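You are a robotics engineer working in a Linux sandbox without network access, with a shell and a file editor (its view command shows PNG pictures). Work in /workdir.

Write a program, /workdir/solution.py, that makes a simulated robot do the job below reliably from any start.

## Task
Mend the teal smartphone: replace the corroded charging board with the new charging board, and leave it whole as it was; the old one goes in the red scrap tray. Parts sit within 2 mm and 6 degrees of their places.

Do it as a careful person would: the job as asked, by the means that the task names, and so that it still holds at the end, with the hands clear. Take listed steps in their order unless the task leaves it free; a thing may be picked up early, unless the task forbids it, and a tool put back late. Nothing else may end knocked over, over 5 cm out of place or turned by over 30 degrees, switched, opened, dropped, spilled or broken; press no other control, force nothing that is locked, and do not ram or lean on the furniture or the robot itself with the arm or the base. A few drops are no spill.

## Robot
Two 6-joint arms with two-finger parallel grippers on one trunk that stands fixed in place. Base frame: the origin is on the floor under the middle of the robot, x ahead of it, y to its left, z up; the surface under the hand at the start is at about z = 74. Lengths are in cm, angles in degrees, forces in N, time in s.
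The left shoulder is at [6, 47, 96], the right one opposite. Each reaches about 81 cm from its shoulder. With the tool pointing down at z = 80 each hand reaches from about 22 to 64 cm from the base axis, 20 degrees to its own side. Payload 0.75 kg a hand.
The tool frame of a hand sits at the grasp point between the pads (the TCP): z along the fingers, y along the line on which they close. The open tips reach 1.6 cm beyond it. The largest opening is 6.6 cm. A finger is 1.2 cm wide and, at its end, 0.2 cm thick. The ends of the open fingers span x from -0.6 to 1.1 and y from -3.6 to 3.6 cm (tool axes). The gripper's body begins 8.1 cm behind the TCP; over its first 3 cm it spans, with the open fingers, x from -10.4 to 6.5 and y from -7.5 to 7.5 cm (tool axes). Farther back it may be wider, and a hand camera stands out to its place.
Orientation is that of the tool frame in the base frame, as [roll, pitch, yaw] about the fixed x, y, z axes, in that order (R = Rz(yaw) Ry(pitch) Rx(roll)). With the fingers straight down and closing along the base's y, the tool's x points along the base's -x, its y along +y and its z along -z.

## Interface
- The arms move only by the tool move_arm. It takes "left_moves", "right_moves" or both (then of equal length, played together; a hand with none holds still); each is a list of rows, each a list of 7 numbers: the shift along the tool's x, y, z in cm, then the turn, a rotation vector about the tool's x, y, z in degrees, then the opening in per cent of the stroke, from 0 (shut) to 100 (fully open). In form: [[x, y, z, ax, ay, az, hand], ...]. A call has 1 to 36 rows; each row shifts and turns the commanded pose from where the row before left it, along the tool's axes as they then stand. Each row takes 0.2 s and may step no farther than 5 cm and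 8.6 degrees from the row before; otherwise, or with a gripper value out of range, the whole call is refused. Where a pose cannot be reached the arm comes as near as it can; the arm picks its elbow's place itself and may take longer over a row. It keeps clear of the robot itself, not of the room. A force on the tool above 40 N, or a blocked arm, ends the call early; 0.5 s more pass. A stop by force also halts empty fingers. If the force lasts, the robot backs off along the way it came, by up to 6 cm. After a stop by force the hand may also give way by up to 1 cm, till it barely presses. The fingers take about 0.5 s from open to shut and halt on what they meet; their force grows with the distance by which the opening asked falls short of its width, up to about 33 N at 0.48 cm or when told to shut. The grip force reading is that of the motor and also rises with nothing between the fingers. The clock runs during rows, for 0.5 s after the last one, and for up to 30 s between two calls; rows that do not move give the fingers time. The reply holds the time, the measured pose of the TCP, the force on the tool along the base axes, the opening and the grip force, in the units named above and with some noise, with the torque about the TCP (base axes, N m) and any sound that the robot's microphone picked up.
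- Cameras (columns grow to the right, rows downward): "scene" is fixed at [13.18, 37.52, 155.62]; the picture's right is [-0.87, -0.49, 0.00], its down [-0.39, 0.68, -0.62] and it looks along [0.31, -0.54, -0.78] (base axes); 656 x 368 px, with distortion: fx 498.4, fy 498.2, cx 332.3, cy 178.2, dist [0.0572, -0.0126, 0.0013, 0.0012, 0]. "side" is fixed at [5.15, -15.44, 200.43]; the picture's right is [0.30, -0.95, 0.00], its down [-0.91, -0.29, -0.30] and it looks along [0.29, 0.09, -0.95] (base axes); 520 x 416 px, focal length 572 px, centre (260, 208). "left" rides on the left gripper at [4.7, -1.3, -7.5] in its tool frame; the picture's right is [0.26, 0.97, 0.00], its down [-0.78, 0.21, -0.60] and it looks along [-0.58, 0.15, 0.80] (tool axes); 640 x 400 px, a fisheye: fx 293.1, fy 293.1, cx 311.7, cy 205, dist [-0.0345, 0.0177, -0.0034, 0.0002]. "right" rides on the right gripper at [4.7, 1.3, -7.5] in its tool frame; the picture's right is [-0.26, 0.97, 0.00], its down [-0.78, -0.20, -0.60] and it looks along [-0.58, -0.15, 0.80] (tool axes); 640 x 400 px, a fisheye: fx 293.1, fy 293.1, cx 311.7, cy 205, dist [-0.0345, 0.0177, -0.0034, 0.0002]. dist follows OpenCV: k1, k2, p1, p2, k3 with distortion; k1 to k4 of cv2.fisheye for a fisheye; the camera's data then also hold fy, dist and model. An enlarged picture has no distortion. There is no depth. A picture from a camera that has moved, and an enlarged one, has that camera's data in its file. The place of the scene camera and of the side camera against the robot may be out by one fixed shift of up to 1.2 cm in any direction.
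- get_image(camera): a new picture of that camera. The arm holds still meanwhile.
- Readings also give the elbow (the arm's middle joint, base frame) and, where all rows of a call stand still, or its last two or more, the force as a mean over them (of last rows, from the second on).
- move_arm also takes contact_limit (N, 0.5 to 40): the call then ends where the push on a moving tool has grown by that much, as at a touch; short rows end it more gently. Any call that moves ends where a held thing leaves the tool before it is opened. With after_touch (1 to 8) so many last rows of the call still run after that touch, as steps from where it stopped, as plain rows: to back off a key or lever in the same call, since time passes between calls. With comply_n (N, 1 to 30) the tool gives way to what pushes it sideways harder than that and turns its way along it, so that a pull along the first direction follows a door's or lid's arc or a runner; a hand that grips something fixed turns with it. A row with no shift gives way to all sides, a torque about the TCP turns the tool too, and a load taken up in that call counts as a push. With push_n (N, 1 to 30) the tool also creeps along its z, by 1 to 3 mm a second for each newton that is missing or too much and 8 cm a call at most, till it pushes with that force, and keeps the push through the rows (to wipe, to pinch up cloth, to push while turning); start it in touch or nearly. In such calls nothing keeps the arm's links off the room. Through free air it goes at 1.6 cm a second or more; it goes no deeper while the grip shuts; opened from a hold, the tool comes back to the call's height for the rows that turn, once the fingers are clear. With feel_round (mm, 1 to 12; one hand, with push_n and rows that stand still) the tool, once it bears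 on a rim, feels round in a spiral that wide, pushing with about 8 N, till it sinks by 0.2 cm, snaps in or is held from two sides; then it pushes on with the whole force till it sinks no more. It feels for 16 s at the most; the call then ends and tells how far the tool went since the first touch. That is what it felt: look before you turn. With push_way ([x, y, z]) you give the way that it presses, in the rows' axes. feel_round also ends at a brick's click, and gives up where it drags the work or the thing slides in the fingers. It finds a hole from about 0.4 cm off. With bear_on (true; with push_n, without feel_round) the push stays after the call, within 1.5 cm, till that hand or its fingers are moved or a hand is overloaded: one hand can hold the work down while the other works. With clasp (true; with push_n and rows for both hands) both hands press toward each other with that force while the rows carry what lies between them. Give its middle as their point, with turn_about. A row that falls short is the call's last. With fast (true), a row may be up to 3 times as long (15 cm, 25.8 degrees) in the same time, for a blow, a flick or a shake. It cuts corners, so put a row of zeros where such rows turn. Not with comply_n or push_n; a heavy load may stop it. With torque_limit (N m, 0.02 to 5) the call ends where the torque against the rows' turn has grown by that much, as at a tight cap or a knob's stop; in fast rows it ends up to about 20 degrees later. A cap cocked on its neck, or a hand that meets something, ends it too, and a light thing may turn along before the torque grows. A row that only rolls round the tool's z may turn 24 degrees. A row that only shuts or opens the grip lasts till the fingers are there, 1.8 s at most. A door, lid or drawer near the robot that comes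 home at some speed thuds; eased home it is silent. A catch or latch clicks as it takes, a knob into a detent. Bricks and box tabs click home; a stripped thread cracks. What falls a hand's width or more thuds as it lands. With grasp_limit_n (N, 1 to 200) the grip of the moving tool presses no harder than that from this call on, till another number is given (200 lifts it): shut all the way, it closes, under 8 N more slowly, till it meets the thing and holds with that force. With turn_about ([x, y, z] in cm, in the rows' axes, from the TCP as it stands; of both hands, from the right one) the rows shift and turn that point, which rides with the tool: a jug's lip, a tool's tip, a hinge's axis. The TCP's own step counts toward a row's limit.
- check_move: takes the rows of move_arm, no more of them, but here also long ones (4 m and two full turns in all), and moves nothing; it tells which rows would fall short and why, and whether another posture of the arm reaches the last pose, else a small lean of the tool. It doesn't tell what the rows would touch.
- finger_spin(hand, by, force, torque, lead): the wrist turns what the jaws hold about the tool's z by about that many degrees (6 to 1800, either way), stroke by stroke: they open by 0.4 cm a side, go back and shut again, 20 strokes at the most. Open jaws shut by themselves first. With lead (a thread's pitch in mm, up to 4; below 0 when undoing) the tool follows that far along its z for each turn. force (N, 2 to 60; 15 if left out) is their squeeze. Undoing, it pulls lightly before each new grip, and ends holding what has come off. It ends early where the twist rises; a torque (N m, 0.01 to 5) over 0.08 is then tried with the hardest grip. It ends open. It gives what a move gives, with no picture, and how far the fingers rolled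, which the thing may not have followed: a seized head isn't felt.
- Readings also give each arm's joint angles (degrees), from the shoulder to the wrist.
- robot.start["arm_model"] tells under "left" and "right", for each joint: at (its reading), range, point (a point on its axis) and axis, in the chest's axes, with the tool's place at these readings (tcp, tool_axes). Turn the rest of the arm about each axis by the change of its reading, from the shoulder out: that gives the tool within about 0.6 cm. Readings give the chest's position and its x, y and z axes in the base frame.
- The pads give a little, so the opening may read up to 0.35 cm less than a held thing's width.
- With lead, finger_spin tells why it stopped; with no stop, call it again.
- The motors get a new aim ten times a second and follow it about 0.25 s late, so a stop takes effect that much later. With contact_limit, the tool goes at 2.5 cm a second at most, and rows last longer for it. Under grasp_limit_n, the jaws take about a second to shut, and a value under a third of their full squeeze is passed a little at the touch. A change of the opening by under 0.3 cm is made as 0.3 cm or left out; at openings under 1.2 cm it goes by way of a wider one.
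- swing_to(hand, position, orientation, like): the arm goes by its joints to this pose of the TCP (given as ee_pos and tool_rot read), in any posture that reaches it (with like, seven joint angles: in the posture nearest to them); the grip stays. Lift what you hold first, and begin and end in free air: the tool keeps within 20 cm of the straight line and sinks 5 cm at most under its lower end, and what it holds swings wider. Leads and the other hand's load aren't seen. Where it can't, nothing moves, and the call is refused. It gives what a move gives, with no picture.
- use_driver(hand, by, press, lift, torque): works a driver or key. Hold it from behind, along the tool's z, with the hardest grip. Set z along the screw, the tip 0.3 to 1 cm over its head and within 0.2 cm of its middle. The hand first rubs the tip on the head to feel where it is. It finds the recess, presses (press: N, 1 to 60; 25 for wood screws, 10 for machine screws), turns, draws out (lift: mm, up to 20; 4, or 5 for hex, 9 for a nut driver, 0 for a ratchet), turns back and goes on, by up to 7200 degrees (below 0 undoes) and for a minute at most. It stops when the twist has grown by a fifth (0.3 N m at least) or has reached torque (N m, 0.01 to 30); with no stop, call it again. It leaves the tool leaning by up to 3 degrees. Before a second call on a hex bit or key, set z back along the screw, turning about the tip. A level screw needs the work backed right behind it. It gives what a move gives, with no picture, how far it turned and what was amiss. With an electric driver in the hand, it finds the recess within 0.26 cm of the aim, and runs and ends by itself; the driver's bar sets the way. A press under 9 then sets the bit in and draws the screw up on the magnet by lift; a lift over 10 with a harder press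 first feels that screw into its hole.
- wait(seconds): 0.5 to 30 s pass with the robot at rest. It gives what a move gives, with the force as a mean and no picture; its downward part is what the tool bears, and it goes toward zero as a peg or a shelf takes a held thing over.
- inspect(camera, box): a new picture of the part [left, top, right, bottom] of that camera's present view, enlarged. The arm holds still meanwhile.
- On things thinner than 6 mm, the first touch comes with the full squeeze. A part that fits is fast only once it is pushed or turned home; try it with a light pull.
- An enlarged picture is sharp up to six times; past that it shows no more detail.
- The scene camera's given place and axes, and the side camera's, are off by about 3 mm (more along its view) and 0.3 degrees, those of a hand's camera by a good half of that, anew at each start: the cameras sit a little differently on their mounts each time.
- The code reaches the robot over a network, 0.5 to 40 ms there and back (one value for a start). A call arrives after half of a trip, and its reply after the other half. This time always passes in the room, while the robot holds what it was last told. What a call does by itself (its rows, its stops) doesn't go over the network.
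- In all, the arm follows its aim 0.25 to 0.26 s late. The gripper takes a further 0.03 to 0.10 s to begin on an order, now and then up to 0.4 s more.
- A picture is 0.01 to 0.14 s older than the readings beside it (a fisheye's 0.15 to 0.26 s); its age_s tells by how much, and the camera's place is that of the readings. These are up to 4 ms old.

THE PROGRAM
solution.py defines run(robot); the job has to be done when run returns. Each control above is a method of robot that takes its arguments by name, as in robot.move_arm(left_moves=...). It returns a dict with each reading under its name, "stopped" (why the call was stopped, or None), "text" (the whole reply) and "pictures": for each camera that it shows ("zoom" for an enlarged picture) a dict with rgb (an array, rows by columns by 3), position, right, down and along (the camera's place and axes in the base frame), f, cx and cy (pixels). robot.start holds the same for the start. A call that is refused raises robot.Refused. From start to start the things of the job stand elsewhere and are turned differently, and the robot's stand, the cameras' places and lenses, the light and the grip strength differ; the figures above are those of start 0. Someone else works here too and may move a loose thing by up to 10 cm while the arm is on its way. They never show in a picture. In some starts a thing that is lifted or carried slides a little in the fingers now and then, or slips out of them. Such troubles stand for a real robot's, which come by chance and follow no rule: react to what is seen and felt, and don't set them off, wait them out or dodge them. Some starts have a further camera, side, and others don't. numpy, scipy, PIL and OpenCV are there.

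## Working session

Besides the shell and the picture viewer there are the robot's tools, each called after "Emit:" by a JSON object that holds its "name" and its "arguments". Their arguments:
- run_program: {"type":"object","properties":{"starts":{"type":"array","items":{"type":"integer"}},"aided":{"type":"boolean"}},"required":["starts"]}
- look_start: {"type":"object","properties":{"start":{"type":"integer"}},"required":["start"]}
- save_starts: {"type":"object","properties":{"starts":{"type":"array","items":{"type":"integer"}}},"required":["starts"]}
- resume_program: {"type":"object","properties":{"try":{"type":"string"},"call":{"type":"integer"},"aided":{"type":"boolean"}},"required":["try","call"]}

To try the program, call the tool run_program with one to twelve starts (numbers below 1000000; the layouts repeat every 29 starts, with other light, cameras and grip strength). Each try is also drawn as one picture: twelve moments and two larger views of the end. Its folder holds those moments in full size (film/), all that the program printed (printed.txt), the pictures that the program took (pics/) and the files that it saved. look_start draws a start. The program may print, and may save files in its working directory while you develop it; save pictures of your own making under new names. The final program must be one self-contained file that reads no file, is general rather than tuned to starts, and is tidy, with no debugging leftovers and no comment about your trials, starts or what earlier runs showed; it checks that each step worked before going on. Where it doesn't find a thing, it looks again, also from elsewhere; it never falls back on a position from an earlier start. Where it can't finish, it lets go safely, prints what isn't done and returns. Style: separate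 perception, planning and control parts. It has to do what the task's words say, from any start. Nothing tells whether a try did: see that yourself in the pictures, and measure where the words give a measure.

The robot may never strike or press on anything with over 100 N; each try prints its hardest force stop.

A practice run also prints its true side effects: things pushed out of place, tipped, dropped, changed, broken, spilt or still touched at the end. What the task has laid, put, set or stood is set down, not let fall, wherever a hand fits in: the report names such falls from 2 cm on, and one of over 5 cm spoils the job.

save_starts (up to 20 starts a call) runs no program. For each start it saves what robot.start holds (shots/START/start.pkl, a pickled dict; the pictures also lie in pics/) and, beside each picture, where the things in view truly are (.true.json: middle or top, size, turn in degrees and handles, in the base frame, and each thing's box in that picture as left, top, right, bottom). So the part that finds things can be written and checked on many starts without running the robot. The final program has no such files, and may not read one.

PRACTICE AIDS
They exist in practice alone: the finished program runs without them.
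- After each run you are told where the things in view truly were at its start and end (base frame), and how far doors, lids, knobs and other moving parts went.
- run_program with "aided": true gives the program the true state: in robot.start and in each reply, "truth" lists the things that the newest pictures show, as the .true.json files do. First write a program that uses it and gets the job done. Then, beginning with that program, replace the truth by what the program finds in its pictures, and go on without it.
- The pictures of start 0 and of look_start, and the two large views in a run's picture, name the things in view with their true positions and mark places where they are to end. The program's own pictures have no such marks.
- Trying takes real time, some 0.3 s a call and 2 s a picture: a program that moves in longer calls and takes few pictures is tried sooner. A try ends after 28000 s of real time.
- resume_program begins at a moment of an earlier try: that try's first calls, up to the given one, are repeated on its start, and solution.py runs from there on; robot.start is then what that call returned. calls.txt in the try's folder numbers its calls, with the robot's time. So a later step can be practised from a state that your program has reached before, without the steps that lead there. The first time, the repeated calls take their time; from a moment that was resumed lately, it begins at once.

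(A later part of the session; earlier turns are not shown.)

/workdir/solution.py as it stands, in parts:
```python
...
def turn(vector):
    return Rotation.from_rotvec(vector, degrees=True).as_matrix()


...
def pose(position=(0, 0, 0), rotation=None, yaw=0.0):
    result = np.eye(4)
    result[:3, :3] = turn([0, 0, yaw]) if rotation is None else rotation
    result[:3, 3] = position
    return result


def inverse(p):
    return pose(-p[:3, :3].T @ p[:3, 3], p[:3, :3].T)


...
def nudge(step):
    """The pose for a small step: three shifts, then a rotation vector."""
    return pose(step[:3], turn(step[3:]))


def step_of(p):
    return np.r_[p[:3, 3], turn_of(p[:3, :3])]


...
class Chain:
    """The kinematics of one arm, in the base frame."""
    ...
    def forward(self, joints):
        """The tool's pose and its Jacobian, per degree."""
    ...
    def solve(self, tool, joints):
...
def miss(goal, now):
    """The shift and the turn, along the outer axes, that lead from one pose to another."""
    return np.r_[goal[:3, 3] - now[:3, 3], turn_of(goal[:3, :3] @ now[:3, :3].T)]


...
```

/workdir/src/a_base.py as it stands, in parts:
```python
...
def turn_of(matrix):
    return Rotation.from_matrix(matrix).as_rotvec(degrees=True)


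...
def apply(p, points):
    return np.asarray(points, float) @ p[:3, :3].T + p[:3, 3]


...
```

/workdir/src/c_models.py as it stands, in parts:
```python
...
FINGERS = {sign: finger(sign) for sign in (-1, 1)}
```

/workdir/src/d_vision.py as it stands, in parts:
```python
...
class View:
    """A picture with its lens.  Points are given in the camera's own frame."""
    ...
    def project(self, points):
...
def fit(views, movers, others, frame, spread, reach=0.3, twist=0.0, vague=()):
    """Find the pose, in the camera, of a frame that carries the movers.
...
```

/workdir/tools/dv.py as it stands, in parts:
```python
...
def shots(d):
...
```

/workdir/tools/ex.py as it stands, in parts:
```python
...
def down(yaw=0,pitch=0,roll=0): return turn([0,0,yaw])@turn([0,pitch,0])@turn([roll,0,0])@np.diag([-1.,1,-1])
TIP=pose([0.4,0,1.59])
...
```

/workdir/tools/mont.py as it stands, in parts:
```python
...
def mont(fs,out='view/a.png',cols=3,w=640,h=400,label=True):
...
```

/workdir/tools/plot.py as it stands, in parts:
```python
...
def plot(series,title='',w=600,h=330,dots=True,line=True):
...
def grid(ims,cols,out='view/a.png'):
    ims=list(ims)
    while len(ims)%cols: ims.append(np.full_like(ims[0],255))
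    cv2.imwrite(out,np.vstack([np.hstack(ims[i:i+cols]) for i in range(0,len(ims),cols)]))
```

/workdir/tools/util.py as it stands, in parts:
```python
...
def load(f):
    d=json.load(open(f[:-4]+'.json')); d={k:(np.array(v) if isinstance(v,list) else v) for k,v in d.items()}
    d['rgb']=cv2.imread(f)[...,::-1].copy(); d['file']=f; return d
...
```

View /workdir/view/a.png

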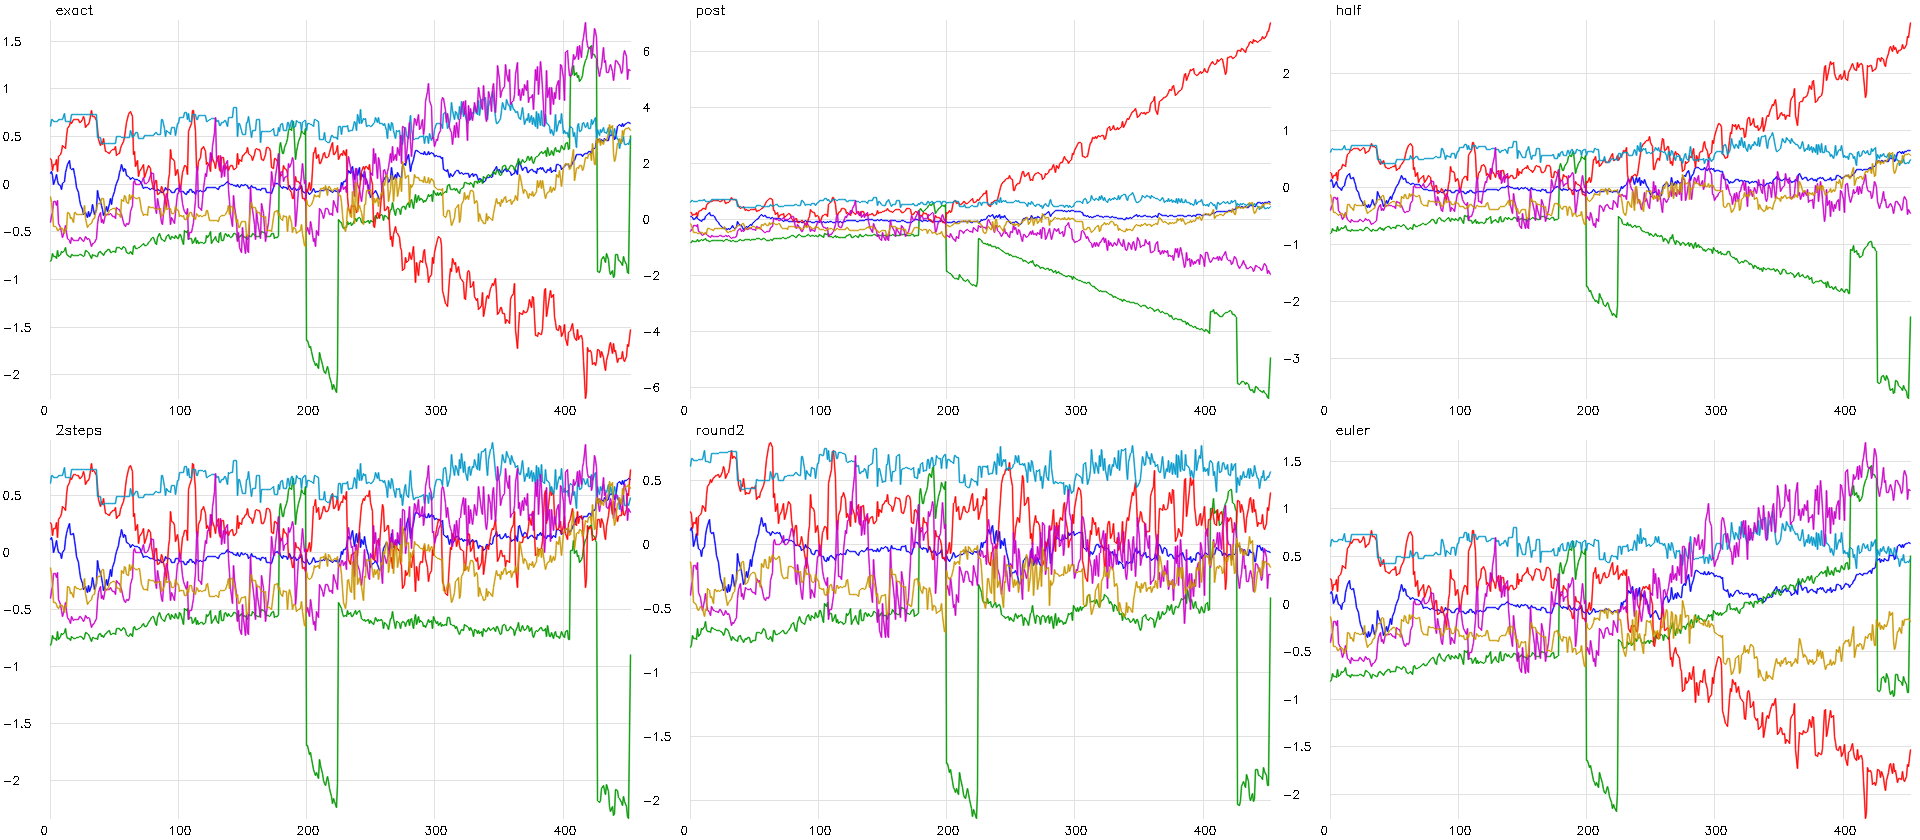

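```bash
cd /workdir; cat > src/g_arm.py <<'EOF'
class Arm:
    """One soft arm.  Its joints stick within a band about their aim, so each aim is led by that band."""

    BAND = np.array([0.17, 1.15, 0.2, 0.08, 0.22, 0.12])
    TOLERANCE = np.array([0.03, 0.03, 0.08, 0.8, 0.8, 0.5])
    RELUCTANCE = np.array([3.0, 2.0, 1.5, 0.4, 0.5, 0.3])

    def __init__(self, robot, side):
        self.robot, self.side, self.chain = robot, side, Chain(robot.start, side)
        self.opening, self.offset = 100.0, np.array([0, -0.6, 0, 0, 0, 0])
        self.note(robot.start)
        self.aim = self.tool.copy()

    def note(self, reply):
        """Take over the readings of a reply."""
        side = self.side
        rotation = Rotation.from_euler("xyz", reply[side + "_tool_rot"], degrees=True).as_matrix()
        self.tool = pose(reply[side + "_ee_pos"], rotation)
        self.joints = self.chain.solve(self.tool, np.array(reply[side + "_joint angles"])[Chain.LIVE])
        self.gap, self.force = reply[side + "_finger_gap"], np.array(reply[side + "_force"])
        self.stopped = reply.get("stopped")
        self.heard = " ".join(line for line in reply.get("text", "").split("\n") if line.startswith("heard"))

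    def send(self, aims, rest=0, **options):
        """Run through these joint aims, one row for each."""
        rows = []
        for joints in aims:
            target = self.chain.forward(joints)[0]
            step = step_of(inverse(self.aim) @ target)
            for left in range(int(max(np.linalg.norm(step[:3]) / 4.5, np.linalg.norm(step[3:]) / 8) + 1), 0, -1):
                step = (step_of(inverse(self.aim) @ target) / left).round(2)
                self.aim = self.aim @ nudge(step)
                rows.append([*map(float, step), self.opening])
        rows += [[0.0] * 6 + [self.opening]] * rest
        for first in range(0, len(rows), 36):
            self.note(self.robot.move_arm(**{self.side + "_moves": rows[first:first + 36]}, **options))
            if self.stopped:
                self.aim = self.tool.copy()
                break

    def follow(self, path, rest=0, learn=0.5, **options):
        """Move through a list of joint positions."""
        steps = np.diff([self.joints, *path], axis=0)
        self.send(np.array(path) + self.offset + self.BAND * np.tanh(steps / 0.06), rest, **options)
        if not self.stopped:
            self.offset = self.offset + learn * np.clip(path[-1] - self.joints, -0.8, 0.8)

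    def line(self, goal, pace=3.0, start=None):
        """Joint positions along the straight way to a tool pose, slowing down at its end."""
        joints = self.joints if start is None else start
        begin = self.chain.forward(joints)[0]
        way = miss(goal, begin)
        count = int(max(np.linalg.norm(way[:3]) / pace, np.linalg.norm(way[3:]) / 7.5) + 1)
        path = []
        for share in np.arange(1, count + 1) / count:
            between = pose(begin[:3, 3] + share * way[:3], turn(share * way[3:]) @ begin[:3, :3])
            joints = self.chain.solve(between, joints)
            path.append(joints)
        return path

    def near(self, goal, point):
        """Joints close to the present ones that put a point of the tool where it is at the goal pose."""
        joints = self.joints.copy()
        for _ in range(3):
            tool, jacobian = self.chain.forward(joints)
            jacobian[:3] += np.radians(np.cross(jacobian[3:].T, tool[:3, :3] @ point)).T
            error = miss(goal @ pose(point), tool @ pose(point))
            joints += np.linalg.lstsq(np.r_[jacobian / self.TOLERANCE[:, None], np.diag(self.RELUCTANCE)],
                                      np.r_[error / self.TOLERANCE, self.RELUCTANCE * (self.joints - joints)],
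                                      rcond=None)[0]
        return joints


EOF
cat > tools/mk.sh <<'EOF'
#!/bin/bash
cat src/[a-y]_*.py ${EX-tools/ex.py} $1 > solution.py
EOF
cat > /tmp/c5.py <<'EOF'
def run(robot):
    out=[]
    rng=np.random.default_rng(1)
    a=Arm(robot,'right');P=np.array([0.4,0,1.59])
    for rep in range(14):
        rad=[46,52,55][rep%3];az=np.radians(rng.uniform(15,30));p=np.array([6+rad*np.cos(az),-47+rad*np.sin(az),84+rng.uniform(-1,1)])
        G=pose(p,down(rng.choice([0,-30])))
        a.follow(a.line(pose(p+[0,0,3],G[:3,:3])))
        a.follow(a.line(G,1.0))
        def err(G): return miss(G@TIP,a.tool@TIP)
        seq=[err(G)]
        for i in range(5):
            a.follow([a.near(G,P)]);seq.append(err(G))
        dz=[0.25,0.5][rep%2]
        for i in range(4):
            G=G.copy();G[2,3]-=dz;q=a.near(G,P);a.follow([(q+a.joints)/2,q]);seq.append(err(G))
        G=G.copy();G[2,3]+=1.0
        a.follow(a.line(G,0.25));seq.append(err(G))
        out.append((rad,dz,np.array(seq),a.offset.copy()))
    pickle.dump(out,open('data.pkl','wb'))
EOF
tools/mk.sh /tmp/c5.py
cat > /tmp/p5.py <<'EOF'
import sys,glob,pickle,numpy as np
np.set_printoptions(precision=2,suppress=True,linewidth=200)
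last=sorted(glob.glob('runs/*'))[-1][:8]
D=[]
for d in sorted(glob.glob(last+'*')):
    x=pickle.load(open(d+'/data.pkl','rb'));D+=x[1:];print(d,x[3][3],x[-1][3])
for rad in sorted(set(x[0] for x in D)):
    E=np.array([x[2] for x in D if x[0]==rad]);xy=np.linalg.norm(E[...,:2],axis=2)
    print(rad,'xy med',np.median(xy,0),'\n   xy p90',np.percentile(xy,90,axis=0),'\n   z mean',E[...,2].mean(0),'\n   z sd  ',E[...,2].std(0),'\n   rot   ',np.linalg.norm(E[...,3:],axis=2).mean(0))
EOF
```

```text
(no output)
```

Emit:
{"name": "run_program", "arguments": {"starts": [8,20,37], "aided": true}}

```text
start 8: the program ran to its end; ended at 156 s after 168 calls; force stops 0; side effects: none; picture: runs/016_start8/film.png
truly, at the start (base frame, cm): new charging board middle [43.0, -2.0, 75.3], turned -90.0 degrees; smartphone frame middle [48.8, -14.5, 76.0], turned -90.0 degrees; teal back cover middle [48.8, -14.5, 76.3], turned -90.0 degrees; scrap top [53.5, -0.5, 74.4], turned -90.0 degrees; display module middle [45.5, -41.2, 75.3], turned -90.0 degrees; round loudspeaker middle [56.0, -41.2, 75.4], turned -90.0 degrees; earpiece capsule middle [45.5, -47.3, 75.3], turned -90.0 degrees; white torch lamp middle [45.5, -52.0, 75.4], turned -90.0 degrees; grey chassis middle [58.0, -49.0, 75.7], turned -90.0 degrees; rubber keypad middle [45.5, -58.0, 75.4], turned -90.0 degrees; front housing middle [58.0, -58.0, 75.6], turned -90.0 degrees; smartphone leaflet middle [72.3, -15.0, 87.3], turned -93.0 degrees; red scrap tray middle [53.5, -0.5, 75.1], turned -90.0 degrees
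truly, at the end (base frame, cm): new charging board middle [43.0, -2.0, 75.3], turned -90.0 degrees; smartphone frame middle [48.8, -14.5, 76.0], turned -90.0 degrees; teal back cover middle [48.8, -14.5, 76.3], turned -90.0 degrees; scrap top [53.5, -0.5, 74.4], turned -90.0 degrees; round loudspeaker middle [56.0, -41.2, 75.4], turned -90.0 degrees; display module middle [45.5, -41.2, 75.3], turned -90.0 degrees; smartphone leaflet middle [72.3, -15.0, 87.3], turned -93.0 degrees; red scrap tray middle [53.5, -0.5, 75.1], turned -90.0 degrees; earpiece capsule middle [45.5, -47.3, 75.3], turned -90.0 degrees; grey chassis middle [58.0, -49.0, 75.7], turned -90.0 degrees; white torch lamp middle [45.5, -52.0, 75.4], turned -90.0 degrees; front housing middle [58.0, -58.0, 75.6], turned -90.0 degrees; rubber keypad middle [45.5, -58.0, 75.4], turned -90.0 degrees

start 20: the program ran to its end; ended at 165 s after 168 calls; force stops 0; side effects: none; picture: runs/016_start20/film.png
truly, at the start (base frame, cm): new charging board middle [48.0, -2.0, 75.3], turned -90.0 degrees; smartphone frame middle [53.8, -14.5, 76.0], turned -90.0 degrees; teal back cover middle [53.8, -14.5, 76.3], turned -90.0 degrees; scrap top [57.2, -2.6, 74.4], turned 174.0 degrees; display module middle [50.5, -41.2, 75.3], turned -90.0 degrees; earpiece capsule middle [50.5, -47.3, 75.3], turned -90.0 degrees; round loudspeaker middle [61.0, -41.2, 75.4], turned -90.0 degrees; red scrap tray middle [57.2, -2.6, 75.1], turned 174.0 degrees; grey chassis middle [63.0, -49.0, 75.7], turned -90.0 degrees; rubber keypad middle [50.5, -58.0, 75.4], turned -90.0 degrees
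truly, at the end (base frame, cm): new charging board middle [48.0, -2.0, 75.3], turned -90.0 degrees; smartphone frame middle [53.8, -14.5, 76.0], turned -90.0 degrees; teal back cover middle [53.8, -14.5, 76.3], turned -90.0 degrees; scrap top [57.2, -2.6, 74.4], turned 174.0 degrees; display module middle [50.5, -41.2, 75.3], turned -90.0 degrees; round loudspeaker middle [61.0, -41.2, 75.4], turned -90.0 degrees; red scrap tray middle [57.2, -2.6, 75.1], turned 174.0 degrees; earpiece capsule middle [50.5, -47.3, 75.3], turned -90.0 degrees; grey chassis middle [63.0, -49.0, 75.7], turned -90.0 degrees; white torch lamp middle [50.5, -52.0, 75.4], turned -90.0 degrees; smartphone leaflet middle [82.2, -19.0, 87.3], turned -95.0 degrees; rubber keypad middle [50.5, -58.0, 75.4], turned -90.0 degrees; front housing middle [63.0, -58.0, 75.6], turned -90.0 degrees

start 37: the program ran to its end; ended at 159 s after 168 calls; force stops 0; side effects: none; picture: runs/016_start37/film.png
truly, at the start (base frame, cm): new charging board middle [43.0, -2.0, 75.3], turned -90.0 degrees; smartphone frame middle [48.8, -14.5, 76.0], turned -90.0 degrees; teal back cover middle [48.8, -14.5, 76.3], turned -90.0 degrees; scrap top [53.5, -0.5, 74.4], turned -90.0 degrees; display module middle [45.5, -41.2, 75.3], turned -90.0 degrees; earpiece capsule middle [45.5, -47.3, 75.3], turned -90.0 degrees; round loudspeaker middle [56.0, -41.2, 75.4], turned -90.0 degrees; white torch lamp middle [45.5, -52.0, 75.4], turned -90.0 degrees; grey chassis middle [58.0, -49.0, 75.7], turned -90.0 degrees; rubber keypad middle [45.5, -58.0, 75.4], turned -90.0 degrees; front housing middle [58.0, -58.0, 75.6], turned -90.0 degrees; smartphone leaflet middle [72.3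, -14.9, 87.3], turned -93.0 degrees; red scrap tray middle [53.5, -0.5, 75.1], turned -90.0 degrees
truly, at the end (base frame, cm): new charging board middle [43.0, -2.0, 75.3], turned -90.0 degrees; smartphone frame middle [48.8, -14.5, 76.0], turned -90.0 degrees; teal back cover middle [48.8, -14.5, 76.3], turned -90.0 degrees; scrap top [53.5, -0.5, 74.4], turned -90.0 degrees; round loudspeaker middle [56.0, -41.2, 75.4], turned -90.0 degrees; display module middle [45.5, -41.2, 75.3], turned -90.0 degrees; smartphone leaflet middle [72.3, -14.9, 87.3], turned -93.0 degrees; red scrap tray middle [53.5, -0.5, 75.1], turned -90.0 degrees; earpiece capsule middle [45.5, -47.3, 75.3], turned -90.0 degrees; grey chassis middle [58.0, -49.0, 75.7], turned -90.0 degrees; white torch lamp middle [45.5, -52.0, 75.4], turned -90.0 degrees; front housing middle [58.0, -58.0, 75.6], turned -90.0 degrees; rubber keypad middle [45.5, -58.0, 75.4], turned -90.0 degrees
```

```bash
cd /workdir; python3 /tmp/p5.py
```

```text
runs/016_start20 [ 0.01 -0.64  0.08 -0.15 -0.22  0.15] [ 0.09 -0.88  0.49 -0.27 -0.21  0.14]
runs/016_start37 [ 0.06 -0.6   0.06 -0.16 -0.    0.21] [ 0.07 -1.01  0.46 -0.17 -0.35  0.01]
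runs/016_start8 [-0.05 -0.67  0.17  0.3  -0.12 -0.41] [-0.05 -0.91  0.65  0.21 -0.29  0.07]
46 xy med [0.08 0.06 0.11 0.09 0.1  0.08 0.13 0.1  0.07 0.07 0.19] 
   xy p90 [0.18 0.11 0.13 0.14 0.16 0.13 0.16 0.16 0.12 0.12 0.33] 
   z mean [-0.14 -0.    0.02  0.02  0.04  0.02 -0.07 -0.09 -0.04 -0.    0.17] 
   z sd   [0.13 0.07 0.04 0.05 0.07 0.05 0.09 0.1  0.06 0.09 0.1 ] 
   rot    [0.45 0.37 0.37 0.34 0.3  0.34 0.49 0.47 0.42 0.37 0.38]
52 xy med [0.25 0.12 0.09 0.08 0.06 0.07 0.09 0.08 0.06 0.05 0.22] 
   xy p90 [0.32 0.16 0.19 0.13 0.12 0.15 0.21 0.13 0.15 0.13 0.31] 
   z mean [-0.16 -0.03  0.02 -0.01  0.01  0.01 -0.08 -0.06 -0.06 -0.02  0.32] 
   z sd   [0.08 0.07 0.1  0.07 0.06 0.06 0.11 0.1  0.06 0.09 0.12] 
   rot    [0.28 0.39 0.48 0.4  0.28 0.34 0.31 0.28 0.28 0.3  0.57]
55 xy med [0.22 0.09 0.11 0.06 0.08 0.09 0.09 0.09 0.07 0.07 0.23] 
   xy p90 [0.31 0.23 0.22 0.1  0.12 0.11 0.16 0.12 0.11 0.17 0.26] 
   z mean [-0.24 -0.02  0.04  0.01 -0.01  0.04 -0.08 -0.01 -0.09 -0.07  0.38] 
   z sd   [0.08 0.12 0.12 0.13 0.09 0.12 0.11 0.11 0.1  0.14 0.12] 
   rot    [0.36 0.4  0.34 0.38 0.35 0.28 0.34 0.35 0.29 0.35 0.58]
```

```bash
cd /workdir; cat > /tmp/p.py <<'EOF'
exec(open('tools/dv.py').read())
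from plot import *
st=pickle.load(open('shots/8/start.pkl','rb'));k=Chain(st,'right')
def taus(q,F,M):
    T,J=k.forward(q);w=-T[:3,2]*20
    Jw=np.degrees(J[:3,:3])+np.cross(J[3:,:3].T,w).T
    return np.r_[-Jw.T@np.array(F)/100,-J[3:,3:].T@np.array(M)]
D=pickle.load(open('runs/012_start8/data.pkl','rb'))
rows=[[0]*6]*40+[[0,0,0,0,0,0.5*(-1)**i] for i in range(20)]+[[0,0.05*(-1)**i,0,0,0,0] for i in range(20)]+[[0,0.03,0,0,0,0]]*90+[[0]*6]*20+[[0,0.03,0,0,0,0]]*60
a=inverse(inverse(pose([48.8,-14.5,75.4])))@pose([-4,0,8],down())@inverse(TIP) if 0 else pose([44.8,-14.5,83.4],np.diag([-1.,1,-1]))@inverse(pose([0.4,0,1.59]))
qa=[];qq=D[0][1]
for r in rows: a=a@nudge(np.array(r,float));qq=k.solve(a,qq);qa.append(qq)
qa=np.array(qa)
q=np.array([x[1] for x in D]);tau=np.array([taus(x[1],x[3],x[4]) for x in D]);n=np.arange(len(D))
K=np.array([0.75,4.6,3.96,0.17,0.65,0.17])
ims=[plot([(n,(q-qa)[:,j]),(n,(q+tau/K-qa)[:,j])],f'joint {j}: q-aim, target-aim',w=1900,h=330) for j in (1,2,4)]
grid(ims,1)
EOF
python3 /tmp/p.py
```

```text
(no output)
```

View /workdir/view/a.png

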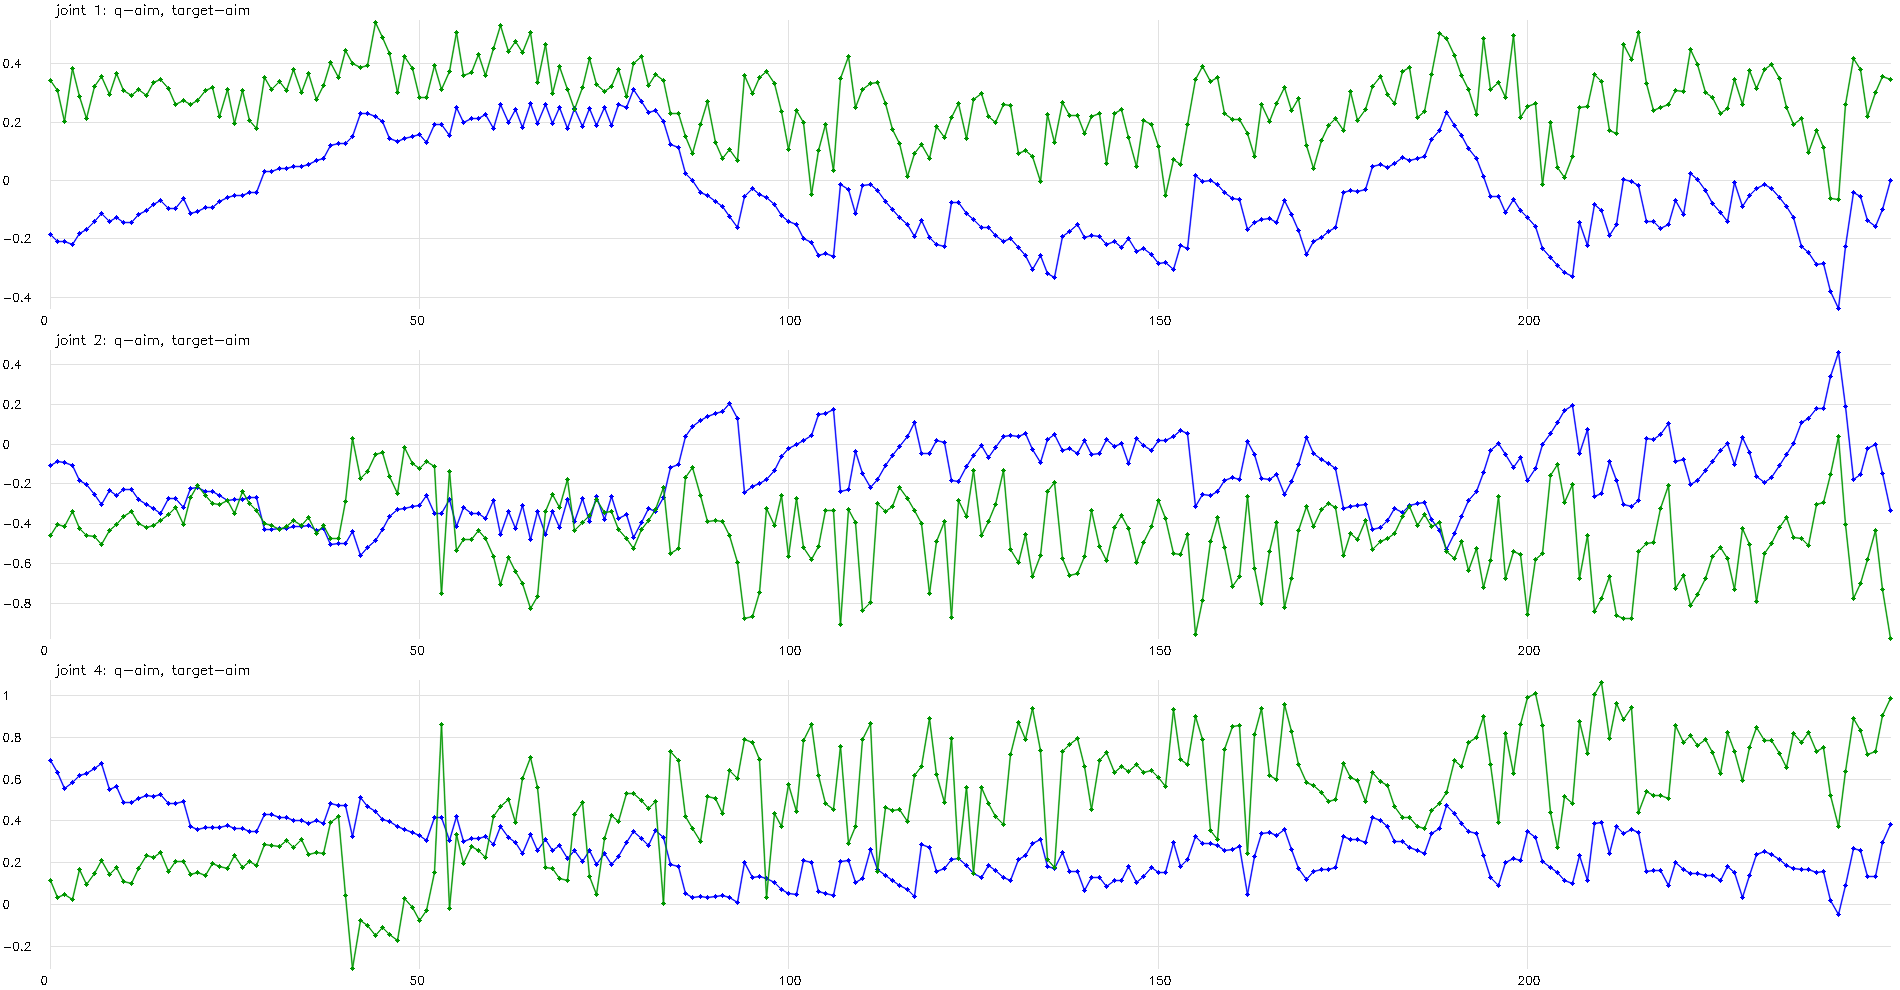

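```bash
cd /workdir; cat > tools/ex.py <<'EOF'
import pickle,io
np.set_printoptions(precision=2,suppress=True,linewidth=200)
class Log:
    def __init__(s,robot): s.r=robot; s.log=[]; s.start=robot.start; s.Refused=robot.Refused; s.n=0
    def __getattr__(s,n):
        def f(**k):
            r=getattr(s.r,n)(**k); s.n+=1; s.log.append((n,k,{a:b for a,b in r.items() if a!='pictures'}))
            x=[l for l in r['text'].split('\n') if l.startswith(('heard','stopped','felt'))]
            if x: P('  !!',s.n,x)
            return r
        return f
    def note(s,**k): s.log.append(('note',k,s.n))
    def save(s): pickle.dump(({a:b for a,b in s.start.items() if a!='pictures'},s.log),open('log.pkl','wb'))
def P(*a):
    with open('out.txt','a') as f: print(*a,file=f)
def down(yaw=0,pitch=0,roll=0): return turn([0,0,yaw])@turn([0,pitch,0])@turn([roll,0,0])@np.diag([-1.,1,-1])
TIP=pose([0.4,0,1.59])
class X:
    """exploration hand; poses of the finger tips in the holder frame"""
    def __init__(s,robot,side,W):
        s.r=robot;s.side=side;s.a=Arm(robot,side)
        s.m0=inverse(s.a.chain.tool)@View(robot.start['pictures'][side]).pose;s.mount=s.m0.copy();s.fix=inverse(W);s.W=W;s.wide=View(robot.start["pictures"][side]);s.scene=['HOLDER','FRAME','COVER']
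    @property
    def read(s): return s.a.tool
    @property
    def gap(s): return s.a.gap
    def tip(s): return s.fix@s.read@TIP
    def grip(s,g,**kw): s.a.opening=g*100/6.6;s.a.send([],rest=2,**kw)
    def goal(s,p,R): return inverse(s.fix)@pose(p,R)@inverse(TIP)
    def go(s,p,R,pace=3,**kw): s.a.follow(s.a.line(s.goal(p,R),pace),**kw)
    def step(s,p,R,**kw):
        q=s.a.near(s.goal(p,R),TIP[:3,3]);s.a.follow([(q+s.a.joints)/2,q],**kw)
    def settle(s,p,R,n=6,tol=0.06,ztol=0.08):
        for i in range(n):
            e=p-s.tip()[:3,3]
            if np.abs(e[:2]).max()<tol and abs(e[2])<ztol: break
            s.step(p,R)
        s.show(f'settle {i}',p,R)
    def show(s,t,p=None,R=None):
        T=s.tip();P(s.r.n,t,'tip',T[:3,3],'rot',turn_of(T[:3,:3]@(down() if R is None else R).T).round(1),'err',None if p is None else T[:3,3]-p,'off',(s.a.chain.solve(s.a.aim,s.a.joints)-s.a.joints)[1:3].round(1),'F',s.a.force,'gap',s.gap)
    def fingers(s,gap=None): return [(FINGERS[k],inverse(s.mount)@pose([0,k*(s.gap if gap is None else gap)/2,0])) for k in(-1,1)]
    def shot(s,box):
        r=s.r.inspect(camera=s.side,box=[int(b) for b in box]);s.a.note(r) if s.side+'_ee_pos' in r else None;s.truth={t['name']:t for t in r.get('truth',[])};return View(r['pictures']['zoom'])
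    def calib(s):
        s.grip(6.6);v=s.shot([170,60,470,260]);mv=[(FINGERS[k],pose([0,k*s.gap/2,0])) for k in(-1,1)]
        r=fit([v],mv,[],inverse(s.mount),[.2,.2,.2,.2,.2,.2],reach=0.35);s.mount=inverse(r.frame);P('mount',s.mount[:3,3],r.support,r.count)
    def look(s,box=(160,0,480,300),reach=0.4,vague=(),extra=()):
        v=s.shot(box);cam=v.pose@inverse(s.m0)
        fr=inverse(s.fix@cam@s.mount);fr0=fr
        for rr in ([reach,reach/2,0.3] if reach>1 else [reach]):
            r=fit([v],[(globals()[b],np.eye(4)) for b in s.scene],[],fr,[.5,.5,.5,3,3,3],reach=rr,twist=4*(rr>1),vague=s.fingers()+list(vague));fr=r.frame
        if r.support>0.5: s.fix=inverse(fr)@inverse(s.mount)@inverse(cam)
        P(s.r.n,'look',round(r.support,2),r.count,'change',miss(inverse(fr)@inverse(s.mount)@TIP,inverse(fr0)@inverse(s.mount)@TIP))
        s.r.note(frame=fr,mount=s.mount,gap=s.gap,side=s.side)
        for b in extra: s.shot(b);s.r.note(frame=fr,mount=s.mount,gap=s.gap,side=s.side)
        return v
    def lift(s,d,pace=0.25,**kw):
        G=s.read.copy();G[:3,3]+=s.fix[:3,:3].T@np.array([0,0,d]);s.a.follow(s.a.line(G,pace),**{'learn':0,**kw})
def tr(h,names=None):
    for n,t in h.truth.items():
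        if n in('white battery','square loudspeaker','charging coil','amber link cable','connector guard','corroded charging board','teal back cover','new charging board','smartphone frame') and (names is None or any(k in n for k in names)): P('   T',n,np.array(t['centre'])-h.W[:3,3],t['size'],t['yaw'],t['tilt'],np.array(t['foot_top_z'])-75.4)
def at(h,P,half):
    v=h.wide;u=v.project(apply(inverse(h.fix@h.read@h.mount),np.array([P],float)))[0]
    x=np.clip(u[0],half,640-half);y=np.clip(u[1],half,400-half);return [x-half,y-half,x+half,y+half]
def survey(h,pts,poses=None,half=60,big=[-1,0,0.5]):
    h.grip(6.6)
    for p,R in poses or (([-1,0,6],down(0,12)),([-3,0,5],down(-50,0)),([-3,0,5],down(50,0)),([-5,0,4],down(0,-10))):
        h.go(p,R,rest=2);h.look(box=at(h,big,140),reach=0.8,extra=[at(h,P,half) for P in pts])
CLOSE=(240,70,400,230)
def pick(h,p,R,opening,above=0.8,force=200):
    p=np.array(p,float);h.a.opening=opening*100/6.6
    h.go(p+[0,0,3],R);h.look(reach=0.8)
    h.go(p+[0,0,above+0.2],R,pace=1);h.settle(p+[0,0,above],R,n=2);h.look()
    h.settle(p+[0,0,above],R,n=3)
    h.step(p+[0,0,0.4*above],R);h.look();h.settle(p,R,n=3,tol=0.12,ztol=0.05);h.look();h.show('down',p,R)
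    h.grip(0,grasp_limit_n=force);h.show('grip',p,R);h.shot(CLOSE)
    h.lift(0.3,0.1);h.show('lift');h.lift(0.5,0.15);h.show('lift');h.lift(2,0.5);h.show('lift')
    h.shot(CLOSE)
def drop(h,p,R,opening):
    p=np.array(p,float)
    h.go(p+[0,0,5],R);h.go(p+[0,0,1],R,pace=1.5);h.step(p+[0,0,0.3],R,learn=0);h.step(p+[0,0,-0.3],R,learn=0);h.show('set')
    h.grip(opening);h.lift(3,1);h.shot((200,0,440,240))
def keep(h,name='h'):
    robot=h.r;robot.save();P('KEEP',name,'call',robot.n)
    pickle.dump(({k:v for k,v in h.__dict__.items() if k not in('r','a','wide')},{k:v for k,v in h.a.__dict__.items() if k not in('robot','chain')},robot.n),open(name+'.pkl','wb'))
def again(robot,folder,name='h',start=8,side='right',W=(48.8,-14.5,75.4)):
    st=pickle.load(open(f'/workdir/shots/{start}/start.pkl','rb'));robot=Log(robot);robot.start=st
    h=X(robot,side,pose(W));a,b,robot.n=pickle.load(open(f'/workdir/runs/{folder}/{name}.pkl','rb'));h.__dict__.update(a);h.a.__dict__.update(b);return h
EOF
cat > /tmp/e3.py <<'EOF'
def run(robot):
    h=X(Log(robot),'right',pose([48.8,-14.5,75.4]))
    h.go([-16,-8,8],down(0,10));h.calib()
    h.go([-1,0,8],down(),rest=2);h.look(reach=2)
    pick(h,[0,0,0.7],down(),6.6,above=1.0)
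    h.scene=['HOLDER','FRAME','BATTERY','GUARD','SPEAKER','CABLE','OLD_BOARD','COIL']
    h.lift(2,2);drop(h,[-17,-12,-1.15],down(),6.6);tr(h);keep(h,'cover')
    pick(h,[-0.8,0,0.72],down(),5.8,force=12);h.scene.remove('COIL')
    h.lift(2,2);drop(h,[-19,-3,-1.25],down(),6.0);tr(h);keep(h,'coil')
    pick(h,[-5,-0.55,0.9],down(-90),2.3,above=0.6);h.scene.remove('GUARD')
    h.lift(2,2);drop(h,[-13,-3,-1.3],down(-90),3.0);tr(h);keep(h,'guard')
    survey(h,[[-5,0,0.8],[-1,0,0.8]]);tr(h)
    pick(h,[-5,1.55,0.85],down(0),2.2,above=0.6);h.scene.remove('SPEAKER')
    h.lift(2,2);drop(h,[-13,2,-1.0],down(0),3.0);tr(h);keep(h,'speaker')
    pick(h,[-0.9,0,0.55],down(0),5.2,above=0.7);h.scene.remove('BATTERY')
    h.lift(2,2);drop(h,[-19,5,-1.25],down(0),5.6);tr(h);keep(h,'battery')
    survey(h,[[-5,0,0.8],[-1,0,0.8],[2.5,-0.5,0.5]]);tr(h);keep(h)
EOF
tools/mk.sh /tmp/e3.py
```

```text
(no output)
```

Emit:
{"name": "run_program", "arguments": {"starts": [8], "aided": true}}

```text
start 8: the program ran to its end; ended at 165 s after 184 calls; force stops 0; side effects: none; picture: runs/017_start8/film.png
truly, at the start (base frame, cm): new charging board middle [43.0, -2.0, 75.3], turned -90.0 degrees; smartphone frame middle [48.8, -14.5, 76.0], turned -90.0 degrees; teal back cover middle [48.8, -14.5, 76.3], turned -90.0 degrees; scrap top [53.5, -0.5, 74.4], turned -90.0 degrees; display module middle [45.5, -41.2, 75.3], turned -90.0 degrees; round loudspeaker middle [56.0, -41.2, 75.4], turned -90.0 degrees; earpiece capsule middle [45.5, -47.3, 75.3], turned -90.0 degrees; white torch lamp middle [45.5, -52.0, 75.4], turned -90.0 degrees; grey chassis middle [58.0, -49.0, 75.7], turned -90.0 degrees; rubber keypad middle [45.5, -58.0, 75.4], turned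 -90.0 degrees; front housing middle [58.0, -58.0, 75.6], turned -90.0 degrees; smartphone leaflet middle [72.3, -15.0, 87.3], turned -93.0 degrees; red scrap tray middle [53.5, -0.5, 75.1], turned -90.0 degrees
truly, at the end (base frame, cm): new charging board middle [43.0, -2.0, 75.3], turned -90.0 degrees; white battery middle [28.7, -15.1, 74.6], turned 47.0 degrees; square loudspeaker middle [35.7, -12.7, 74.4], turned -89.0 degrees; charging coil middle [28.5, -15.1, 74.3], turned 50.0 degrees; smartphone frame middle [48.8, -14.5, 76.0], turned -90.0 degrees; amber link cable middle [47.8, -15.3, 75.9], turned -90.0 degrees; connector guard middle [35.9, -17.5, 74.2], turned -90.0 degrees; teal back cover middle [32.1, -26.9, 74.5], turned -89.0 degrees; corroded charging board middle [43.8, -14.5, 75.9], turned -90.0 degrees; scrap top [53.5, -0.5, 74.4], turned -90.0 degrees; red scrap tray middle [53.5, -0.5, 75.1], turned -90.0 degrees; display module middle [45.5, -41.2, 75.3], turned -90.0 degrees; smartphone leaflet middle [72.3, -15.0, 87.3], turned -93.0 degrees; round loudspeaker middle [56.0, -41.2, 75.4], turned -90.0 degrees; earpiece capsule middle [45.5, -47.3, 75.3], turned -90.0 degrees; grey chassis middle [58.0, -49.0, 75.7], turned -90.0 degrees
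```

```bash
cd /workdir; d=$(ls -d runs/* | tail -1); grep -v 'T new\|T smart\|T teal\|settle' $d/out.txt | cut -c1-170; tail -5 $d/printed.txt
```

```text
mount [ 4.82  1.28 -7.62] 0.9957264957264957 468
5 look 0.83 777 change [ 0.18 -0.04 -0.06 -2.19 -1.06 -1.61]
7 look 0.94 668 change [-0.24  0.25  0.35 -0.25  0.26  0.14]
11 look 0.94 536 change [ 0.08  0.09 -0.47  0.38  0.1   0.14]
15 look 0.95 566 change [ 0.03 -0.01  0.11  0.03 -0.08 -0.05]
19 look 0.93 521 change [ 0.01 -0.04 -0.05 -0.1  -0.03  0.02]
19 down tip [-0.01  0.04  0.62] rot [-0.1 -0.2  0.1] err [-0.01  0.04 -0.08] off [0.2 0.5] F [-9.6 -5.8  4.1] gap 6.59
20 grip tip [-0.03 -0.06  0.56] rot [-0.1  0.   0. ] err [-0.03 -0.06 -0.14] off [0.2 0.5] F [1.1 1.8 6.9] gap 5.7
22 lift tip [-0.04 -0.06  0.59] rot [-0.  0.  0.] err None off [-1.9  0.2] F [10.7  9.1 -9.4] gap 5.7
  !! 23 ['heard: pop']
23 lift tip [-0.09 -0.08  0.86] rot [-0.1  0.2  0. ] err None off [-2.1  0.4] F [ 2.   2.3 -7.4] gap 5.7
24 lift tip [-0.21 -0.26  2.34] rot [-0.4  0.7  0. ] err None off [-2.4  0.1] F [-3.1 -0.7 -8.5] gap 5.7
30 set tip [-16.96 -12.16  -1.08] rot [-0.  -0.5 -0.2] err None off [1.2 0.8] F [ 3.   0.3 17.2] gap 5.7
KEEP cover call 33
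35 look 0.83 900 change [-0.63 -0.64 -0.    0.04 -0.17 -0.1 ]
39 look 0.49 900 change [0.4  0.62 0.26 0.3  1.1  0.66]
44 look 0.32 900 change [ 0.06  0.62  0.01  0.62 -2.25  1.39]
48 look 0.3 900 change [ 0.04  0.6  -0.    0.66 -2.42  1.5 ]
48 down tip [-0.76  0.04  1.1 ] rot [-0.   0.  -0.1] err [0.04 0.04 0.38] off [1.  1.2] F [ 1.2  2.  17.4] gap 5.86
49 grip tip [-0.61 -0.27  1.11] rot [-0.1 -0.2 -0.4] err [ 0.19 -0.27  0.39] off [1.2 0.8] F [ 1.9 -0.3 17.2] gap 4.48
51 lift tip [-0.57 -0.31  1.2 ] rot [ 0.2 -0.3 -0.5] err None off [-1.3  0.5] F [-1.7 -0.9 -4. ] gap 2.82
52 lift tip [-0.62 -0.38  1.19] rot [ 0.2 -0.4 -0.5] err None off [-1.7  0.3] F [19.5 15.2 -4.8] gap 0.42
53 lift tip [-0.89 -0.5   2.23] rot [-0.1  0.2 -0.4] err None off [-2.3  0.3] F [-3.6 -0.9 -9.2] gap 0.0
59 set tip [-18.89  -3.01  -1.53] rot [ 0.7 -0.9 -0.3] err None off [0.6 0.1] F [-1.6  1.2  6.2] gap 0.0
KEEP coil call 62
64 look 0.77 900 change [ 0.3   0.57 -0.01 -0.09  0.21  2.17]
68 look 0.8 854 change [ 0.26  0.09  0.02  0.03  0.25 -1.73]
73 look 0.83 884 change [-0.02 -0.03  0.02  0.01  0.05 -0.02]
75 look 0.83 829 change [-0.01  0.03 -0.    0.03  0.03  0.03]
75 down tip [-5.03 -0.56  0.92] rot [ 0.1 -0.   0.1] err [-0.03 -0.01  0.02] off [0.6 0.2] F [-0.1  0.1  5.5] gap 2.27
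76 grip tip [-5.01 -0.56  0.9 ] rot [ 0.1 -0.1  0.1] err [-0.01 -0.01 -0.  ] off [0.6 0.2] F [-2.4 -3.7  6.2] gap 1.57
  !! 78 ['heard: pop']
78 lift tip [-5.01 -0.53  1.18] rot [  0.1   0.1 -89.8] err None off [-1.8  0.2] F [ 7.2  6.3 -5.9] gap 1.57
79 lift tip [-5.06 -0.56  1.64] rot [ -0.1   0.1 -89.8] err None off [-1.7 -0. ] F [ 4.2  3.1 -8.3] gap 1.57
80 lift tip [-5.27 -0.67  3.44] rot [ -0.4   0.2 -89.7] err None off [-1.7 -0.5] F [-2.9 -0.3 -8.5] gap 1.57
86 set tip [-12.88  -2.97  -1.27] rot [  0.3  -0.2 -90. ] err None off [0.8 1. ] F [ 1.5  1.9 13.8] gap 1.57
   T connector guard [-12.9  -3.   -1.2] [2.0, 1.7, 0.4] -90.0 0 [-1.4 -1. ]
KEEP guard call 89
92 look 0.75 900 change [ 0.08 -0.28 -0.08 -0.8  -0.29 -0.61]
96 look 0.76 825 change [-0.02  0.09  0.07  0.57  0.06  0.32]
100 look 0.59 900 change [ 0.14 -0.05  0.    0.32 -0.18 -0.09]
104 look 0.75 900 change [-0.08  0.1   0.1   0.57 -0.06  0.31]
   T white battery [-0.9  0.   0.6] [4.4, 5.6, 0.5] -90.0 0 [0.4 0.9]
   T square loudspeaker [-5.   1.5  0.8] [1.5, 1.4, 0.7] -90.0 0 [0.4 1.1]
   T charging coil [-0.8  0.1  0.8] [5.0, 4.0, 0.6] -90.0 0 [0.6 1.1]
   T amber link cable [-1.  -0.8  0.5] [1.4, 7.9, 0.5] -90.0 0 [0.3 0.8]
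   T corroded charging board [-5.   0.   0.5] [5.0, 1.8, 0.5] -90.0 0 [0.3 0.8]
108 look 0.74 782 change [-0.   -0.27  0.07 -0.51 -1.39  0.13]
112 look 0.69 803 change [-0.18  0.2  -0.15 -0.28  1.45 -0.27]
117 look 0.68 854 change [-0.04  0.15  0.07  0.37  0.09  0.44]
121 look 0.65 803 change [ 0.05 -0.06 -0.01 -0.2  -0.12 -0.41]
121 down tip [-4.89  1.5   0.92] rot [-0.4  0.1 -0.3] err [ 0.11 -0.05  0.07] off [-0.5  0.6] F [8.8 7.4 1.3] gap 2.21
122 grip tip [-4.85  1.52  0.9 ] rot [-0.3 -0.1 -0.3] err [ 0.15 -0.03  0.05] off [-0.5  0.5] F [7.5 7.8 1.3] gap 1.38
124 lift tip [-4.84  1.47  0.91] rot [-0.4 -0.1 -0.3] err None off [-2.   0.3] F [12.6 11.5 -7.6] gap 1.38
125 lift tip [-4.79  1.55  1.31] rot [-0.2 -0.3 -0.3] err None off [-1.8  0.2] F [15.5 13.9 -7.2] gap 1.38
126 lift tip [-5.02  1.43  2.87] rot [-0.6  0.2 -0.2] err None off [-2.2  0. ] F [-2.7 -2.1 -8.2] gap 1.38
132 set tip [-12.98   1.89  -1.11] rot [-0.2 -0.2  0.1] err None off [0.8 0.5] F [-5.  -8.  11.8] gap 1.38
   T square loudspeaker [-13.1   1.8  -1. ] [1.5, 1.4, 0.7] -89.0 0 [-1.4 -0.7]
   T connector guard [-12.9  -3.   -1.2] [2.0, 1.7, 0.4] -90.0 0 [-1.4 -1. ]
KEEP speaker call 135
137 look 0.78 900 change [-0.68  0.13 -0.16 -0.42  0.17 -0.06]
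141 look 0.38 900 change [ 0.23 -0.01  0.15  1.14 -1.61  0.49]
145 look 0.38 900 change [ 0.26 -0.05  0.15  1.13 -1.6   0.52]
149 look 0.34 900 change [ 0.23 -0.02  0.16  0.59 -1.48 -0.2 ]
149 down tip [-0.9   0.26  0.66] rot [ 0.3 -0.2 -0.2] err [0.   0.26 0.11] off [0.6 0.8] F [ 9. 10.  4.] gap 5.28
150 grip tip [-0.75 -0.06  1.31] rot [ 0.1 -0.3 -0.4] err [ 0.15 -0.06  0.76] off [1.4 0.6] F [ 1.4  1.8 16.2] gap 3.74
152 lift tip [-0.59 -0.63  2.54] rot [-0.3 -0.3 -0.3] err None off [-0.3  0.3] F [-1.4 -4.3  7.1] gap 2.02
153 lift tip [-0.54 -0.42  3.58] rot [ 0.1 -0.7 -0. ] err None off [-0.9  0.4] F [13.4 12.  -0.5] gap 1.18
154 lift tip [-0.75 -0.76  5.04] rot [-0.5  0.2  0.1] err None off [-2.1  0.3] F [-2.5 -0.1 -6.9] gap 0.45
160 set tip [-18.68   4.53  -1.26] rot [ 0.5 -1.   0.2] err None off [1.4 0.2] F [ -7.1 -11.   17.8] gap 0.0
   T white battery [-20.1  -0.6  -0.8] [4.4, 5.6, 0.5] 47.0 176 [-1.2 -0.4]
   T square loudspeaker [-13.1   1.8  -1. ] [1.5, 1.4, 0.7] -89.0 0 [-1.4 -0.7]
   T charging coil [-20.3  -0.6  -1.1] [5.0, 4.0, 0.6] 50.0 180 [-1.4 -0.8]
   T connector guard [-12.9  -3.   -1.2] [2.0, 1.7, 0.4] -90.0 0 [-1.4 -1. ]
KEEP battery call 163
166 look 0.89 900 change [ 0.69 -0.3  -0.04 -0.55 -0.15 -0.48]
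171 look 0.85 780 change [0.01 0.08 0.05 0.59 0.12 0.52]
176 look 0.66 900 change [ 0.13 -0.09  0.05  0.6  -0.27 -0.21]
181 look 0.8 900 change [-0.04  0.09  0.11  0.36  0.09  0.3 ]
   T amber link cable [-1.  -0.8  0.5] [1.4, 7.9, 0.5] -90.0 0 [0.3 0.8]
KEEP h call 184
```

```bash
cd /workdir; python3 -c "
exec(open('tools/dv.py').read())
S=shots('runs/017_start8')
mont([S[i]['file'] for i in (-15,-14,-13,-11,-7,-3)],cols=3,w=640,h=640)"
```

```text
(no output)
```

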